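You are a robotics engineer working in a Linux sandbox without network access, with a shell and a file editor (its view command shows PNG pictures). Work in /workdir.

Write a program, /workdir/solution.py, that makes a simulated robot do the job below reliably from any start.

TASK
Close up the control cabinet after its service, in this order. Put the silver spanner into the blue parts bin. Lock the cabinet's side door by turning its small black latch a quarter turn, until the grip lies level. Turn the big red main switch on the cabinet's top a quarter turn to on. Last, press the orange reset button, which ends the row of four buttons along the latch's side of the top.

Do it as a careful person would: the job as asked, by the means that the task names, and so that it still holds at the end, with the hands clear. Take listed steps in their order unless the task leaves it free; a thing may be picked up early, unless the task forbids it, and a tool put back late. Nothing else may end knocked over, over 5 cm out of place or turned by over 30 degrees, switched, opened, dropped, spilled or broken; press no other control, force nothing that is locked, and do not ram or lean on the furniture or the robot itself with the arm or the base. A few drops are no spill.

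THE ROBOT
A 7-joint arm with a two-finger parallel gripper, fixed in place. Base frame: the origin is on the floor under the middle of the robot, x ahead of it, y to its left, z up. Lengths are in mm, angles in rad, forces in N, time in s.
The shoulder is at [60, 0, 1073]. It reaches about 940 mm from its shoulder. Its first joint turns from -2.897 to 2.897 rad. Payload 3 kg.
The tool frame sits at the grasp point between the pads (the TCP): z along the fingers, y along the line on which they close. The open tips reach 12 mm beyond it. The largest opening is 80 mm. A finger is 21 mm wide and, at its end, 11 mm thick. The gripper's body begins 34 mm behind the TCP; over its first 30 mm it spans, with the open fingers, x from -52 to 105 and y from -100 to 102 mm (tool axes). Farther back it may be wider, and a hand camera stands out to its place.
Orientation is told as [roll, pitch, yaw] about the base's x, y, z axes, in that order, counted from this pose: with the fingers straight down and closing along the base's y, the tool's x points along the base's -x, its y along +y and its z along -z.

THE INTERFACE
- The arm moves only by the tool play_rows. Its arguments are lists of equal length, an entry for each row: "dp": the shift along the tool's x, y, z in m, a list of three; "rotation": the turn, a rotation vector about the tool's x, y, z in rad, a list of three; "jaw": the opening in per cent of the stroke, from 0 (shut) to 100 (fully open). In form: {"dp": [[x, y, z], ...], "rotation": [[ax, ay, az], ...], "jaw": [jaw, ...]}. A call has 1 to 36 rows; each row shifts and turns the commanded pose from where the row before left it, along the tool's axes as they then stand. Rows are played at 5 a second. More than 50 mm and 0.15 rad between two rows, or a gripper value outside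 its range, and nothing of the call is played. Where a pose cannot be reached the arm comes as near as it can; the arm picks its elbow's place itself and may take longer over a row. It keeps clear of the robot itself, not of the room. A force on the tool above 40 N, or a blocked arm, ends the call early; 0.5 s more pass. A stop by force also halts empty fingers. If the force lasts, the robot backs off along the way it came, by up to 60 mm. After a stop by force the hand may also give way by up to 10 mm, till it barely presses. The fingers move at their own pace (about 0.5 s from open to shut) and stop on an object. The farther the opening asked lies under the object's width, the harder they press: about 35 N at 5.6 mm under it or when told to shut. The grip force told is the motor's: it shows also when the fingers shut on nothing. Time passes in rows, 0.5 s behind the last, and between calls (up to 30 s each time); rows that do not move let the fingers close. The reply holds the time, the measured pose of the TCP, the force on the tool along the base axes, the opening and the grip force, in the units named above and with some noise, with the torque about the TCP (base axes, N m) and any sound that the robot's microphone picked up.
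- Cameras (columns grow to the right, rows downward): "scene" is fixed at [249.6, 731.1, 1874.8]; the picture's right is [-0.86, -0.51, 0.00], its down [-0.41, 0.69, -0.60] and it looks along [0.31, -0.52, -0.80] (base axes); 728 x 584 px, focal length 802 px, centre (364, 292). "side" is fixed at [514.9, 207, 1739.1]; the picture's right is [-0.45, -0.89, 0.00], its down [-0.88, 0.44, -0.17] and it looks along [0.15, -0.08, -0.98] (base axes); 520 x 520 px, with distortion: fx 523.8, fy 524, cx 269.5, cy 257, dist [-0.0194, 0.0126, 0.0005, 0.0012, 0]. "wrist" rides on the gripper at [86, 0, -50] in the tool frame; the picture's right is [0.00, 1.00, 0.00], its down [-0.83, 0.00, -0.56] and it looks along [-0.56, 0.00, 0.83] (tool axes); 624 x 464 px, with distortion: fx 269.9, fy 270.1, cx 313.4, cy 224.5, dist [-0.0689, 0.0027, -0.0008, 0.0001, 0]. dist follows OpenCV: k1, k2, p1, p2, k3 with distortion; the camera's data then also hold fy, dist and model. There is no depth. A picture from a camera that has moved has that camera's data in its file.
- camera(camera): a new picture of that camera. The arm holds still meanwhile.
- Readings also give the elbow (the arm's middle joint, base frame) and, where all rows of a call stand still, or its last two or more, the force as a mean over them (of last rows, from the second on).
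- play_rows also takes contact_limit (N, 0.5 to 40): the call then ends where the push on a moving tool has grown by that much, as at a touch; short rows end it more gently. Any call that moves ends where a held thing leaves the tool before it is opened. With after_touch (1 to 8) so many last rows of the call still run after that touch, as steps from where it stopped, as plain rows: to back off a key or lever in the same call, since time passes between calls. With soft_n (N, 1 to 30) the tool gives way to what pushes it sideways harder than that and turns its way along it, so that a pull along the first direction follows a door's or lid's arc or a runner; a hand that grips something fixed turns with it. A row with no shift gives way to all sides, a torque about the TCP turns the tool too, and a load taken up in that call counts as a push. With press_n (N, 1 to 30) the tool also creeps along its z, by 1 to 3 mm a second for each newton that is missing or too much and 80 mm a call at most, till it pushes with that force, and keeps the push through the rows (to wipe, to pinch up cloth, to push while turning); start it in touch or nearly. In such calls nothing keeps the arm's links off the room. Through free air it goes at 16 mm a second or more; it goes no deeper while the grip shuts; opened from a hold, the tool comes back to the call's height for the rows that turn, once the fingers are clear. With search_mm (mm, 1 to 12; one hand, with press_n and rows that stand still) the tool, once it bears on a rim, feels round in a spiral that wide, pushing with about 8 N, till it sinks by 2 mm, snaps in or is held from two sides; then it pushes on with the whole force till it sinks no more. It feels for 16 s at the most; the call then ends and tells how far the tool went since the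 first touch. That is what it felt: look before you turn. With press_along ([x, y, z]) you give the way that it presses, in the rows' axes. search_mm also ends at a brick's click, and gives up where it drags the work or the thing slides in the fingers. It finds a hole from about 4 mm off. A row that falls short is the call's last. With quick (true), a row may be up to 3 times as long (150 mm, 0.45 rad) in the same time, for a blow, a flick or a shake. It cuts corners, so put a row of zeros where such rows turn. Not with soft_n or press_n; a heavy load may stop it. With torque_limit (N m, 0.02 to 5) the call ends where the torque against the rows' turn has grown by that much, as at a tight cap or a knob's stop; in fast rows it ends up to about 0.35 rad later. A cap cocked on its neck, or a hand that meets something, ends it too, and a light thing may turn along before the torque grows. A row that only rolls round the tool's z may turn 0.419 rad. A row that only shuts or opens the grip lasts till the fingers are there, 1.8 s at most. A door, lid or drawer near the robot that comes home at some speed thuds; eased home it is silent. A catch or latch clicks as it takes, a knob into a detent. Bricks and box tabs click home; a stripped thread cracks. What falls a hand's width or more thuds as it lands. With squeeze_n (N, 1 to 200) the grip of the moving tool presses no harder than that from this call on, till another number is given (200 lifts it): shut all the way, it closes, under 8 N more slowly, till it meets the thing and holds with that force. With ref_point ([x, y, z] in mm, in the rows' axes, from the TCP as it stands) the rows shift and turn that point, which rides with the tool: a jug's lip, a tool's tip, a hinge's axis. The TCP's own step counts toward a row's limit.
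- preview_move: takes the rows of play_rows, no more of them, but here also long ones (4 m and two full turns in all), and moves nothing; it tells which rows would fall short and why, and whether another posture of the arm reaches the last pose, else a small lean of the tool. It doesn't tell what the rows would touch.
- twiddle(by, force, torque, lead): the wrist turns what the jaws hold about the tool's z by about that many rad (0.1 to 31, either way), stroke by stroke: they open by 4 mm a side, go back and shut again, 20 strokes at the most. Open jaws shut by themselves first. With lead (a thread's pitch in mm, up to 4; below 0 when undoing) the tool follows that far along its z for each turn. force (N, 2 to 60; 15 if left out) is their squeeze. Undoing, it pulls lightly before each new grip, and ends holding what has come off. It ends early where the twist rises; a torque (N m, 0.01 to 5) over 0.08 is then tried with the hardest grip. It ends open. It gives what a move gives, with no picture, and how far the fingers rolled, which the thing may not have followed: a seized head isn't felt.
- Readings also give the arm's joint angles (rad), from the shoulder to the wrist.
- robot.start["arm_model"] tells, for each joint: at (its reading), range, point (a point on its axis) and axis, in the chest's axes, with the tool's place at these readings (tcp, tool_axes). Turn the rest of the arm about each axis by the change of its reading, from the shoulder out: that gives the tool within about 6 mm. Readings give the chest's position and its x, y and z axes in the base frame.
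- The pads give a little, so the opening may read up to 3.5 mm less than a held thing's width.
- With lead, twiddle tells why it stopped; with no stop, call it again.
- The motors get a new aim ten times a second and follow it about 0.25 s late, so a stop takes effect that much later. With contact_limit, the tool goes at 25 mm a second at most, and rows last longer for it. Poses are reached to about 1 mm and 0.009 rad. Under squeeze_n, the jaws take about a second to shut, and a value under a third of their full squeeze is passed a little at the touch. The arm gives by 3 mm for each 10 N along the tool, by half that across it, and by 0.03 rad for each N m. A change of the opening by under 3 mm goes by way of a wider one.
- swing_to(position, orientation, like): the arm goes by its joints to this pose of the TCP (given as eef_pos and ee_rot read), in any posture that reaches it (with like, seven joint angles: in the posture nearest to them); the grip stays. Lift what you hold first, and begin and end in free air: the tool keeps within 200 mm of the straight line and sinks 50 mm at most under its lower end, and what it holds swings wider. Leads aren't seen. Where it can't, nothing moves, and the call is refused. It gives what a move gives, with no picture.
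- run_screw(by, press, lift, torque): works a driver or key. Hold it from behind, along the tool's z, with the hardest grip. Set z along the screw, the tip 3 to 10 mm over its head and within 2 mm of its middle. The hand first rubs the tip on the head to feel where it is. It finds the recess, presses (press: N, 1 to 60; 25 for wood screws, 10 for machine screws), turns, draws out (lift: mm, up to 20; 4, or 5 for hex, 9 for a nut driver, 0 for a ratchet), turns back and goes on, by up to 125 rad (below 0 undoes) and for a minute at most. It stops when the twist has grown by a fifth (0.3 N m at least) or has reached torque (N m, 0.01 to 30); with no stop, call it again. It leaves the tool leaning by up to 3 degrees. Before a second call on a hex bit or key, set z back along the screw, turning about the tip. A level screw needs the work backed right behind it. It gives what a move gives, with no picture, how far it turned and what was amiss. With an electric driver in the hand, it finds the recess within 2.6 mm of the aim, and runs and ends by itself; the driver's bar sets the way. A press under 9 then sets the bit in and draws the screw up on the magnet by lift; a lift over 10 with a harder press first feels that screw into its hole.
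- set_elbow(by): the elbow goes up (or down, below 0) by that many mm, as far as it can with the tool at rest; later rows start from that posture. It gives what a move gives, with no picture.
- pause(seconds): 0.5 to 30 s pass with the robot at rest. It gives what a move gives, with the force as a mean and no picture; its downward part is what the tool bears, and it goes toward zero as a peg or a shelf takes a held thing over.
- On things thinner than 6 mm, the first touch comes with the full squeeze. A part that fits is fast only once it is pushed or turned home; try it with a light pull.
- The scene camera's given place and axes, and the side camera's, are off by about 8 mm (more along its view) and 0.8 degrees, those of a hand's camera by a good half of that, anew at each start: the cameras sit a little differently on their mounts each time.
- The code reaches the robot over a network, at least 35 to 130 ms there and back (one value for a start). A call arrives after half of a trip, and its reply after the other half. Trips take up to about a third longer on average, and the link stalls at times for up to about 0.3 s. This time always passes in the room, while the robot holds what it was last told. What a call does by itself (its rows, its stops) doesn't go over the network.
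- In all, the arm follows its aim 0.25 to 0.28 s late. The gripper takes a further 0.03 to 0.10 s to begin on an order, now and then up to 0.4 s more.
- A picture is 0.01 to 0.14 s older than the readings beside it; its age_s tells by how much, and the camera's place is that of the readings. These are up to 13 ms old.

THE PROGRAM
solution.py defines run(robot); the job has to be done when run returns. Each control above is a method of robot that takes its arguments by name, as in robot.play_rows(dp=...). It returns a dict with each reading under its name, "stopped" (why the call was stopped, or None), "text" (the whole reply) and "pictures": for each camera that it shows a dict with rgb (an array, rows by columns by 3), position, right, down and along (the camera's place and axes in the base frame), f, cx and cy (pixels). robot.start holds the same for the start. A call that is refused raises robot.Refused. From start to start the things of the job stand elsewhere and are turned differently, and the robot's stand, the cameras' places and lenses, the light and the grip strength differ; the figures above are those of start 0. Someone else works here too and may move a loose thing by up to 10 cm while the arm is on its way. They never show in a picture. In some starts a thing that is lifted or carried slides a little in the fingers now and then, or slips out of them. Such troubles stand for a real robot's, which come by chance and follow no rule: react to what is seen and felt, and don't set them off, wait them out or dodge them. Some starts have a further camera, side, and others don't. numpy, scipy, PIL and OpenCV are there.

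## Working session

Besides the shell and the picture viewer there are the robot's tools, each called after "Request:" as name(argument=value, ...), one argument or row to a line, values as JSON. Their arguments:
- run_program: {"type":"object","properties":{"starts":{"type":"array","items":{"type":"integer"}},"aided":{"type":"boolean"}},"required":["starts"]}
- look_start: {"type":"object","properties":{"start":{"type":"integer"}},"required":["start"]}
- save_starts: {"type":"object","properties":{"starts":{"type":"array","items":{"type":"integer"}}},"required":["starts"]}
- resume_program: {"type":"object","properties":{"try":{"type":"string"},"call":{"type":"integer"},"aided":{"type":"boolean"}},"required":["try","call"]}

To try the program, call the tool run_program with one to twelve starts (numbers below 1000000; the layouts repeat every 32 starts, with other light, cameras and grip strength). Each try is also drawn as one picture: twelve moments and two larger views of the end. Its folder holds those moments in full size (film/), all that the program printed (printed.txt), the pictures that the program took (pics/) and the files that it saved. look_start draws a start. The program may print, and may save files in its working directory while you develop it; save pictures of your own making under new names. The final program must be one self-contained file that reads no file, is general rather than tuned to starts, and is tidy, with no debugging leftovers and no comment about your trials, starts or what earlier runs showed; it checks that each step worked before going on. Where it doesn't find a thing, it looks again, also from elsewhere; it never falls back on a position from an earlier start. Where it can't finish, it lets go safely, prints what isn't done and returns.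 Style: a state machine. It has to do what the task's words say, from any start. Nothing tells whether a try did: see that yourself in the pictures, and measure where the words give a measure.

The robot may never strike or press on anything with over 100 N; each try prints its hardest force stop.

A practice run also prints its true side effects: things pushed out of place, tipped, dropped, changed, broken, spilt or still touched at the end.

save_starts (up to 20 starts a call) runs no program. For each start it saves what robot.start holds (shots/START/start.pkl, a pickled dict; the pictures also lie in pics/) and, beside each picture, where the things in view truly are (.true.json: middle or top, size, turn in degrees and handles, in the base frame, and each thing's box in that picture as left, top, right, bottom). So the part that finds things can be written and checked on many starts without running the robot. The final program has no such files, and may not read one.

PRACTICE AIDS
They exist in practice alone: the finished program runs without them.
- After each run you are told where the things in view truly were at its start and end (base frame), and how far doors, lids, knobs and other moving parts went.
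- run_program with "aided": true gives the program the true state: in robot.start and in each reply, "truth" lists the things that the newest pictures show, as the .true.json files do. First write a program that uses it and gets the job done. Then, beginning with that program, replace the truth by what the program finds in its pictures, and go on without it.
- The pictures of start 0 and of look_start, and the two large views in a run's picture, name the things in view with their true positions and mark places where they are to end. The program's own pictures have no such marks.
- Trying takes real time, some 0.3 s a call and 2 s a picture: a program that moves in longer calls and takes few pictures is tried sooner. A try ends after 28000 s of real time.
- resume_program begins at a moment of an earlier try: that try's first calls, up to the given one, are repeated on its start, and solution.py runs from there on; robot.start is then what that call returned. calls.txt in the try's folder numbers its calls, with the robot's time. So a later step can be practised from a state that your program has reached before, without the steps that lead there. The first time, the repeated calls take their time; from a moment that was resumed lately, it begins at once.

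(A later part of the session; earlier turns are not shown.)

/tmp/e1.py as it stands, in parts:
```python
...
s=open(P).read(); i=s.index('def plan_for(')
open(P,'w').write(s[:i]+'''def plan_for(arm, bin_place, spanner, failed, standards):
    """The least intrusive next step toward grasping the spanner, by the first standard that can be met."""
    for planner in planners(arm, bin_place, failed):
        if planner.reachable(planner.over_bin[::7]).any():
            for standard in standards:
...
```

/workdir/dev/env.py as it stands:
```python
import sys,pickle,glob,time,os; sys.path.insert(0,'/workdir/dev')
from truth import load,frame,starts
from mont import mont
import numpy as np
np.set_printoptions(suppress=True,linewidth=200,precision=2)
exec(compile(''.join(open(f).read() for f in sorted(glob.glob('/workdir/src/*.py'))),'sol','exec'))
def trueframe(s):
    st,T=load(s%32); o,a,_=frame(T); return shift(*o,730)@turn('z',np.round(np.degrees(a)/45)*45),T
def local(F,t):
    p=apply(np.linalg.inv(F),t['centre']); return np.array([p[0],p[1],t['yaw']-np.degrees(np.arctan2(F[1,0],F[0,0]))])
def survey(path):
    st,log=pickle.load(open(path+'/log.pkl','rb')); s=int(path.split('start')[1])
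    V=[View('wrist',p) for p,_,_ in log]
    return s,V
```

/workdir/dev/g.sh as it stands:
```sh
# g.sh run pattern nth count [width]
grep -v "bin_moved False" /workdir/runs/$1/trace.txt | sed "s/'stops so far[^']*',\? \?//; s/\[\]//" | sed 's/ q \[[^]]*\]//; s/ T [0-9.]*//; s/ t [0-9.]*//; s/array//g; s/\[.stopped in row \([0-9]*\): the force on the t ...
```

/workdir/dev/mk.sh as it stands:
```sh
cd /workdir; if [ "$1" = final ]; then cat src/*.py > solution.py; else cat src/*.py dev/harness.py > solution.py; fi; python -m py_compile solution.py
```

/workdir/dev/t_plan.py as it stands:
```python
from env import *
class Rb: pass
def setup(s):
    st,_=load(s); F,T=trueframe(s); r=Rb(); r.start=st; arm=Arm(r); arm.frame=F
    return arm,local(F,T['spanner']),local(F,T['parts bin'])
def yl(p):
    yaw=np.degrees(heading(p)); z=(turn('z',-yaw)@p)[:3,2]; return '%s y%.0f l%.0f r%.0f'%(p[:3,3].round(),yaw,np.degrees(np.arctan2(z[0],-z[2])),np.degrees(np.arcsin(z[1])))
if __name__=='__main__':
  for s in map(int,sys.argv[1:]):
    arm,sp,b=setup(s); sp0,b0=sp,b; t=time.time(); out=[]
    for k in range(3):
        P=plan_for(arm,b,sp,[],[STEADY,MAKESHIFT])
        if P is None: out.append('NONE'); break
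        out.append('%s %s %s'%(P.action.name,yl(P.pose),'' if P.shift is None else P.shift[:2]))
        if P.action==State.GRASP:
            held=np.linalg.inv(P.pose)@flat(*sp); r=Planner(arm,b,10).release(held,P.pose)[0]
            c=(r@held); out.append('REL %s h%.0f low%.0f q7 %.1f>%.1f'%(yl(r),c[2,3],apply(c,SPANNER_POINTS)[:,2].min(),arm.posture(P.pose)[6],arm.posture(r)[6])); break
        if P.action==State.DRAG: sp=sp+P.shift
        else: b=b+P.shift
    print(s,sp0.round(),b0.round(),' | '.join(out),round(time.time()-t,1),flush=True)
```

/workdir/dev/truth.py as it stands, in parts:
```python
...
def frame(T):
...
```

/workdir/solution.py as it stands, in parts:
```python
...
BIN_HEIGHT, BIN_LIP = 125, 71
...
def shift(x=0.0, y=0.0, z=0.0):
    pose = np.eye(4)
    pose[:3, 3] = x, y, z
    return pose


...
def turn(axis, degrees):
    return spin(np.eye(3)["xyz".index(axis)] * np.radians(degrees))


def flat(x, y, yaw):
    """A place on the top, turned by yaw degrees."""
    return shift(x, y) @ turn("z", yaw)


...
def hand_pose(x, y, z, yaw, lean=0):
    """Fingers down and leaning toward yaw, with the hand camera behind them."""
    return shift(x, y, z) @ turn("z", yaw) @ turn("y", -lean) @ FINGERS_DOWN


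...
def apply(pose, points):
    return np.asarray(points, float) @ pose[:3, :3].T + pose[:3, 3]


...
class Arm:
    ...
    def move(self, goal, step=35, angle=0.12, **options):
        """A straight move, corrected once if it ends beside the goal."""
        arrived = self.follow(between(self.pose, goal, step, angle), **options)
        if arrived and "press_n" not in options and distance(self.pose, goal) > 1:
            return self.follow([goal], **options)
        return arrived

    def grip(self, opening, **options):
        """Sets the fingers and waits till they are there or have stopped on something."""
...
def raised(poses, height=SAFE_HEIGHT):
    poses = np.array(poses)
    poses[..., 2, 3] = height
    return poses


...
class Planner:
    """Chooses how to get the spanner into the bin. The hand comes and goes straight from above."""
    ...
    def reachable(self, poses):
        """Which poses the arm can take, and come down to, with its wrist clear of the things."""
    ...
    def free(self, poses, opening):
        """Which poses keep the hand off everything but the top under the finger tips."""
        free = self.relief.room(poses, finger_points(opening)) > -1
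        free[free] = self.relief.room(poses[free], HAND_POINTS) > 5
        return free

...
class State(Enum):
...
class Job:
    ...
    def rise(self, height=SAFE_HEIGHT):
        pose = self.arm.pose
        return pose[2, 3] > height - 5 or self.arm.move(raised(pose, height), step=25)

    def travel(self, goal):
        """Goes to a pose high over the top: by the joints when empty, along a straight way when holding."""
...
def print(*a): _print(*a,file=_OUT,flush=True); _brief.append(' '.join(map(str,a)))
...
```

Request:
run_program(
  starts=[2,11,15,16,21,23],
  aided=true,
)

```text
start 2: the program ran to its end; ended at 402 s after 159 calls; force stops 0; side effects: none; picture: runs/045_start2/film.png
truly, at the start (base frame, mm): spanner middle [743.0, 59.0, 734.0], turned 165.0 degrees; parts bin middle [899.0, 169.0, 792.0], turned 32.0 degrees; cabinet latch middle [498.0, -19.0, 602.0], turned to 0.0 degrees (shut 0.0, open 90.0); main switch middle [623.0, -107.0, 753.0], turned to 0.0 degrees (shut 0.0, open 90.0); reset button middle [530.0, -66.0, 743.0], slid to -0.0 (shut 0.0, open 4.0); belt stop button middle [561.0, -35.0, 738.0], slid to -0.0 (shut 0.0, open 4.0); belt back button middle [597.0, 0.0, 738.0], slid to -0.0 (shut 0.0, open 4.0); belt start button middle [632.0, 36.0, 738.0], slid to -0.0 (shut 0.0, open 4.0)
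truly, at the end (base frame, mm): spanner middle [912.0, 171.0, 738.0], turned 143.0 degrees; parts bin middle [901.0, 170.0, 792.0], turned 32.0 degrees; cabinet latch middle [498.0, -19.0, 602.0], turned to 0.0 degrees (shut 0.0, open 90.0); main switch middle [623.0, -107.0, 753.0], turned to 0.0 degrees (shut 0.0, open 90.0); reset button middle [530.0, -66.0, 743.0], slid to -0.0 (shut 0.0, open 4.0); top column stage middle [1092.0, 356.0, 903.0], slid to -0.0 (shut -125.0, open 125.0); belt start button middle [632.0, 36.0, 738.0], slid to -0.0 (shut 0.0, open 4.0); lift up button middle [767.0, -99.0, 738.0], slid to -0.0 (shut 0.0, open 4.0); belt back button middle [597.0, 0.0, 738.0], slid to -0.0 (shut 0.0, open 4.0); lift down button middle [731.0, -134.0, 738.0], slid to -0.0 (shut 0.0, open 4.0); belt stop button middle [561.0, -35.0, 738.0], slid to -0.0 (shut 0.0, open 4.0); vacuum off button middle [696.0, -169.0, 738.0], slid to -0.0 (shut 0.0, open 4.0)
truly, parts that move: cabinet latch turns from 0 (shut) to 90 (open) degrees: 0 at the start, 0 to 0 on the way, 0 at the end; main switch turns from 0 (shut) to 90 (open) degrees: 0 at the start, 0 to 0 on the way, 0 at the end; reset button slides from 0 (shut) to 4 (open) mm: -0 at the start, -0 to -0 on the way, -0 at the end; belt stop button slides from 0 (shut) to 4 (open) mm: -0 at the start, -0 to -0 on the way, -0 at the end; belt back button slides from 0 (shut) to 4 (open) mm: -0 at the start, -0 to -0 on the way, -0 at the end; belt start button slides from 0 (shut) to 4 (open) mm: -0 at the start, -0 to -0 on the way, -0 at the end; vacuum off button slides from 0 (shut) to 4 (open) mm: -0 at the start, -0 to -0 on the way, -0 at the end; vacuum on button slides from 0 (shut) to 4 (open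) mm: -0 at the start, -0 to -0 on the way, -0 at the end
.. GRASP STOW [ner84] <[-125.  -37.    3.] tilt 1> CHECK_BIN SURVEY CHOOSE DRAG [ner66] SURVEY CHOOSE GRASP STOW THUD <[-141.   14.    3.] tilt 1> CHECK_BIN SURVEY CHOOSE DRAG [ner59] SURVEY CHOOSE GRASP STOW [ner112] CHECK_BIN RETURN_BIN REACH_LATCH The cabinet is closed up.

start 11: the program ran to its end; ended at 219 s after 93 calls; force stops 0; side effects: none; picture: runs/045_start11/film.png
truly, at the start (base frame, mm): spanner middle [784.0, -68.0, 734.0], turned -50.0 degrees; parts bin middle [928.0, 65.0, 792.0], turned -143.0 degrees; cabinet latch middle [498.0, -90.0, 602.0], turned to 0.0 degrees (shut 0.0, open 90.0); main switch middle [623.0, -177.0, 753.0], turned to 0.0 degrees (shut 0.0, open 90.0); reset button middle [530.0, -137.0, 743.0], slid to -0.0 (shut 0.0, open 4.0)
truly, at the end (base frame, mm): spanner middle [953.0, 60.0, 738.0], turned 144.0 degrees; parts bin middle [928.0, 65.0, 792.0], turned -143.0 degrees; cabinet latch middle [498.0, -90.0, 602.0], turned to 0.0 degrees (shut 0.0, open 90.0); main switch middle [623.0, -177.0, 753.0], turned to 0.0 degrees (shut 0.0, open 90.0); reset button middle [530.0, -137.0, 743.0], slid to -0.0 (shut 0.0, open 4.0); top column stage middle [1092.0, 285.0, 903.0], slid to -0.0 (shut -125.0, open 125.0); belt start button middle [632.0, -35.0, 738.0], slid to -0.0 (shut 0.0, open 4.0); lift up button middle [767.0, -170.0, 738.0], slid to -0.0 (shut 0.0, open 4.0); belt back button middle [597.0, -71.0, 738.0], slid to -0.0 (shut 0.0, open 4.0); lift down button middle [731.0, -205.0, 738.0], slid to -0.0 (shut 0.0, open 4.0); belt stop button middle [561.0, -106.0, 738.0], slid to -0.0 (shut 0.0, open 4.0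); vacuum off button middle [696.0, -240.0, 738.0], slid to -0.0 (shut 0.0, open 4.0)
truly, parts that move: cabinet latch turns from 0 (shut) to 90 (open) degrees: 0 at the start, 0 to 0 on the way, 0 at the end; main switch turns from 0 (shut) to 90 (open) degrees: 0 at the start, 0 to 0 on the way, 0 at the end; reset button slides from 0 (shut) to 4 (open) mm: -0 at the start, -0 to -0 on the way, -0 at the end; vacuum off button slides from 0 (shut) to 4 (open) mm: -0 at the start, -0 to -0 on the way, -0 at the end; vacuum on button slides from 0 (shut) to 4 (open) mm: -0 at the start, -0 to -0 on the way, -0 at the end; lift down button slides from 0 (shut) to 4 (open) mm: -0 at the start, -0 to -0 on the way, -0 at the end; belt stop button slides from 0 (shut) to 4 (open) mm: -0 at the start, -0 to -0 on the way, -0 at the end; belt back button slides from 0 (shut) to 4 (open) mm: -0 at the start, -0 to -0 on the way, -0 at the end
.. GRASP STOW [ner7] <[119. -51.  73.] tilt 61> CHECK_BIN SURVEY CHOOSE PLUCK SURVEY CHOOSE PLUCK STOW <no prop> [ner124] CHECK_BIN RETURN_BIN REACH_LATCH The cabinet is closed up.

start 15: the program ran to its end; ended at 721 s after 206 calls; force stops 0; side effects: spanner was dropped, not set down; picture: runs/045_start15/film.png
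truly, at the start (base frame, mm): spanner middle [615.0, 499.0, 734.0], turned 51.0 degrees; parts bin middle [570.0, 700.0, 792.0], turned -90.0 degrees; cabinet latch middle [416.0, 288.0, 602.0], turned to 0.0 degrees (shut 0.0, open 90.0); main switch middle [566.0, 315.0, 753.0], turned to 0.0 degrees (shut 0.0, open 90.0); reset button middle [472.0, 278.0, 743.0], slid to -0.0 (shut 0.0, open 4.0); belt stop button middle [472.0, 322.0, 738.0], slid to -0.0 (shut 0.0, open 4.0); belt back button middle [472.0, 372.0, 738.0], slid to -0.0 (shut 0.0, open 4.0)
truly, at the end (base frame, mm): spanner middle [300.0, 601.0, 63.0], turned -1.0 degrees; parts bin middle [570.0, 700.0, 792.0], turned -90.0 degrees; cabinet latch middle [416.0, 288.0, 602.0], turned to 0.0 degrees (shut 0.0, open 90.0); main switch middle [566.0, 315.0, 753.0], turned to 0.0 degrees (shut 0.0, open 90.0); reset button middle [472.0, 278.0, 743.0], slid to -0.0 (shut 0.0, open 4.0); belt start button middle [472.0, 422.0, 738.0], slid to -0.0 (shut 0.0, open 4.0); belt back button middle [472.0, 372.0, 738.0], slid to -0.0 (shut 0.0, open 4.0); lift up button middle [662.0, 422.0, 738.0], slid to -0.0 (shut 0.0, open 4.0); belt stop button middle [472.0, 322.0, 738.0], slid to -0.0 (shut 0.0, open 4.0); lift down button middle [662.0, 372.0, 738.0], slid to -0.0 (shut 0.0, open 4.0); vacuum off button middle [662.0, 322.0, 738.0], slid to -0.0 (shut 0.0, open 4.0); vacuum on button middle [662.0, 278.0, 743.0], slid to -0.0 (shut 0.0, open 4.0); top column stage middle [571.0, 974.0, 903.0], slid to -0.0 (shut -125.0, open 125.0)
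truly, parts that move: cabinet latch turns from 0 (shut) to 90 (open) degrees: 0 at the start, 0 to 0 on the way, 0 at the end; main switch turns from 0 (shut) to 90 (open) degrees: 0 at the start, 0 to 0 on the way, 0 at the end; reset button slides from 0 (shut) to 4 (open) mm: -0 at the start, -0 to -0 on the way, -0 at the end; belt stop button slides from 0 (shut) to 4 (open) mm: -0 at the start, -0 to -0 on the way, -0 at the end; belt back button slides from 0 (shut) to 4 (open) mm: -0 at the start, -0 to -0 on the way, -0 at the end; vacuum off button slides from 0 (shut) to 4 (open) mm: -0 at the start, -0 to -0 on the way, -0 at the end; vacuum on button slides from 0 (shut) to 4 (open) mm: -0 at the start, -0 to -0 on the way, -0 at the end; lift down button slides from 0 (shut) to 4 (open) mm: -0 at the start, -0 to -0 on the way, -0 at the end
.. GRASP STOW [ner78] <[155. -19.   4.] tilt 1> CHECK_BIN SURVEY CHOOSE GRASP STOW [ner808] THUD [ner11] <[ 100. -269. -667.] tilt 0> CHECK_BIN SURVEY INSPECT CHOOSE SURVEY INSPECT CHECK_BIN SURVEY INSPECT CHECK_BIN SURVEY INSPECT CHECK_BIN SURVEY INSPECT CHOOSE Stopped: the hand cannot get at the spanner or the bin. Not done: put the spanner into the bin; lock the door; turn the main switch on; press the reset button.

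start 16: the program ran to its end; ended at 739 s after 193 calls; force stops 0; side effects: none; picture: runs/045_start16/film.png
truly, at the start (base frame, mm): spanner middle [622.0, 400.0, 734.0], turned 83.0 degrees; parts bin middle [660.0, 657.0, 792.0], turned 10.0 degrees; cabinet latch middle [516.0, 188.0, 602.0], turned to 0.0 degrees (shut 0.0, open 90.0); main switch middle [666.0, 215.0, 753.0], turned to 0.0 degrees (shut 0.0, open 90.0); reset button middle [572.0, 178.0, 743.0], slid to -0.0 (shut 0.0, open 4.0)
truly, at the end (base frame, mm): spanner middle [531.0, 547.0, 734.0], turned 89.0 degrees; parts bin middle [663.0, 657.0, 792.0], turned 12.0 degrees; cabinet latch middle [516.0, 188.0, 602.0], turned to 0.0 degrees (shut 0.0, open 90.0); main switch middle [666.0, 215.0, 753.0], turned to 0.0 degrees (shut 0.0, open 90.0); reset button middle [572.0, 178.0, 743.0], slid to -0.0 (shut 0.0, open 4.0); lift up button middle [762.0, 322.0, 738.0], slid to -0.0 (shut 0.0, open 4.0); lift down button middle [762.0, 272.0, 738.0], slid to -0.0 (shut 0.0, open 4.0); vacuum off button middle [762.0, 222.0, 738.0], slid to -0.0 (shut 0.0, open 4.0); belt start button middle [572.0, 322.0, 738.0], slid to -0.0 (shut 0.0, open 4.0); vacuum on button middle [762.0, 178.0, 743.0], slid to -0.0 (shut 0.0, open 4.0); belt back button middle [572.0, 272.0, 738.0], slid to -0.0 (shut 0.0, open 4.0); belt stop button middle [572.0, 222.0, 738.0], slid to -0.0 (shut 0.0, open 4.0)
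truly, parts that move: cabinet latch turns from 0 (shut) to 90 (open) degrees: 0 at the start, 0 to 0 on the way, 0 at the end; main switch turns from 0 (shut) to 90 (open) degrees: 0 at the start, 0 to 0 on the way, 0 at the end; reset button slides from 0 (shut) to 4 (open) mm: -0 at the start, -0 to -0 on the way, -0 at the end; vacuum off button slides from 0 (shut) to 4 (open) mm: -0 at the start, -0 to -0 on the way, -0 at the end; vacuum on button slides from 0 (shut) to 4 (open) mm: -0 at the start, -0 to -0 on the way, -0 at the end; lift down button slides from 0 (shut) to 4 (open) mm: -0 at the start, -0 to -0 on the way, -0 at the end; belt stop button slides from 0 (shut) to 4 (open) mm: -0 at the start, -0 to -0 on the way, -0 at the end; belt back button slides from 0 (shut) to 4 (open) mm: -0 at the start, -0 to -0 on the way, -0 at the end
.. GRASP STOW [ner99] <[-145.  -86.    4.] tilt 179> CHECK_BIN SURVEY INSPECT CHECK_BIN SURVEY INSPECT CHOOSE SURVEY INSPECT CHECK_BIN SURVEY INSPECT CHECK_BIN SURVEY INSPECT Stopped: the spanner is not to be seen. Not done: put the spanner into the bin; lock the door; turn the main switch on; press the reset button.

start 21: the program ran to its end; ended at 328 s after 126 calls; force stops 1, the hardest at 40 N; side effects: none; picture: runs/045_start21/film.png
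truly, at the start (base frame, mm): spanner middle [657.0, 387.0, 734.0], turned 33.0 degrees; parts bin middle [615.0, 652.0, 792.0], turned 12.0 degrees; cabinet latch middle [516.0, 188.0, 602.0], turned to 0.0 degrees (shut 0.0, open 90.0); main switch middle [666.0, 215.0, 753.0], turned to 0.0 degrees (shut 0.0, open 90.0); reset button middle [572.0, 178.0, 743.0], slid to -0.0 (shut 0.0, open 4.0)
truly, at the end (base frame, mm): spanner middle [611.0, 674.0, 738.0], turned -84.0 degrees; parts bin middle [615.0, 653.0, 792.0], turned 12.0 degrees; cabinet latch middle [516.0, 188.0, 602.0], turned to -0.0 degrees (shut 0.0, open 90.0); main switch middle [666.0, 215.0, 753.0], turned to 0.0 degrees (shut 0.0, open 90.0); reset button middle [572.0, 178.0, 743.0], slid to -0.0 (shut 0.0, open 4.0); top column stage middle [671.0, 874.0, 903.0], slid to -0.0 (shut -125.0, open 125.0); belt start button middle [572.0, 322.0, 738.0], slid to -0.0 (shut 0.0, open 4.0); belt back button middle [572.0, 272.0, 738.0], slid to -0.0 (shut 0.0, open 4.0); lift up button middle [762.0, 322.0, 738.0], slid to -0.0 (shut 0.0, open 4.0); middle column stage middle [670.0, 877.0, 672.0], slid to -0.0 (shut -125.0, open 125.0)
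truly, parts that move: cabinet latch turns from 0 (shut) to 90 (open) degrees: 0 at the start, 0 to 0 on the way, -0 at the end; main switch turns from 0 (shut) to 90 (open) degrees: 0 at the start, 0 to 0 on the way, 0 at the end; reset button slides from 0 (shut) to 4 (open) mm: -0 at the start, -0 to -0 on the way, -0 at the end; vacuum off button slides from 0 (shut) to 4 (open) mm: -0 at the start, -0 to -0 on the way, -0 at the end; vacuum on button slides from 0 (shut) to 4 (open) mm: -0 at the start, -0 to -0 on the way, -0 at the end; lift down button slides from 0 (shut) to 4 (open) mm: -0 at the start, -0 to -0 on the way, -0 at the end; belt stop button slides from 0 (shut) to 4 (open) mm: -0 at the start, -0 to -0 on the way, -0 at the end; belt back button slides from 0 (shut) to 4 (open) mm: -0 at the start, -0 to -0 on the way, -0 at the end
.. GRASP STOW <no prop> THUD <[ -56. -186.   12.] tilt 90> CHECK_BIN SURVEY INSPECT CHOOSE DRAG [ner9] SURVEY CHOOSE DRAG [ner48] SURVEY CHOOSE GRASP STOW [ner115] CHECK_BIN RETURN_BIN REACH_LATCH The cabinet is closed up.

start 23: the program ran to its end; ended at 246 s after 110 calls; force stops 0; side effects: none; picture: runs/045_start23/film.png
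truly, at the start (base frame, mm): spanner middle [724.0, 112.0, 734.0], turned 91.0 degrees; parts bin middle [899.0, 261.0, 792.0], turned 137.0 degrees; cabinet latch middle [498.0, 51.0, 602.0], turned to 0.0 degrees (shut 0.0, open 90.0); main switch middle [623.0, -36.0, 753.0], turned to 0.0 degrees (shut 0.0, open 90.0); reset button middle [530.0, 4.0, 743.0], slid to -0.0 (shut 0.0, open 4.0)
truly, at the end (base frame, mm): spanner middle [894.0, 279.0, 738.0], turned 67.0 degrees; parts bin middle [899.0, 261.0, 792.0], turned 137.0 degrees; cabinet latch middle [498.0, 51.0, 602.0], turned to 0.0 degrees (shut 0.0, open 90.0); main switch middle [623.0, -36.0, 753.0], turned to 0.0 degrees (shut 0.0, open 90.0); reset button middle [530.0, 4.0, 743.0], slid to -0.0 (shut 0.0, open 4.0); top column stage middle [1092.0, 427.0, 903.0], slid to -0.0 (shut -125.0, open 125.0); belt start button middle [632.0, 106.0, 738.0], slid to -0.0 (shut 0.0, open 4.0); lift up button middle [767.0, -28.0, 738.0], slid to -0.0 (shut 0.0, open 4.0); belt back button middle [597.0, 71.0, 738.0], slid to -0.0 (shut 0.0, open 4.0); lift down button middle [731.0, -63.0, 738.0], slid to -0.0 (shut 0.0, open 4.0); belt stop button middle [561.0, 36.0, 738.0], slid to -0.0 (shut 0.0, open 4.0); vacuum off button middle [696.0, -99.0, 738.0], slid to -0.0 (shut 0.0, open 4.0)
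truly, parts that move: cabinet latch turns from 0 (shut) to 90 (open) degrees: 0 at the start, 0 to 0 on the way, 0 at the end; main switch turns from 0 (shut) to 90 (open) degrees: 0 at the start, 0 to 0 on the way, 0 at the end; reset button slides from 0 (shut) to 4 (open) mm: -0 at the start, -0 to -0 on the way, -0 at the end; vacuum off button slides from 0 (shut) to 4 (open) mm: -0 at the start, -0 to -0 on the way, -0 at the end; vacuum on button slides from 0 (shut) to 4 (open) mm: -0 at the start, -0 to -0 on the way, -0 at the end; belt stop button slides from 0 (shut) to 4 (open) mm: -0 at the start, -0 to -0 on the way, -0 at the end; lift down button slides from 0 (shut) to 4 (open) mm: -0 at the start, -0 to -0 on the way, -0 at the end; belt back button slides from 0 (shut) to 4 (open) mm: -0 at the start, -0 to -0 on the way, -0 at the end
.. GRASP STOW <[ 15. 215.   4.] tilt 1> CHECK_BIN SURVEY CHOOSE GRASP STOW <[ 16. 216.   4.] tilt 1> CHECK_BIN SURVEY CHOOSE GRASP STOW [ner122] CHECK_BIN RETURN_BIN REACH_LATCH The cabinet is closed up.
```

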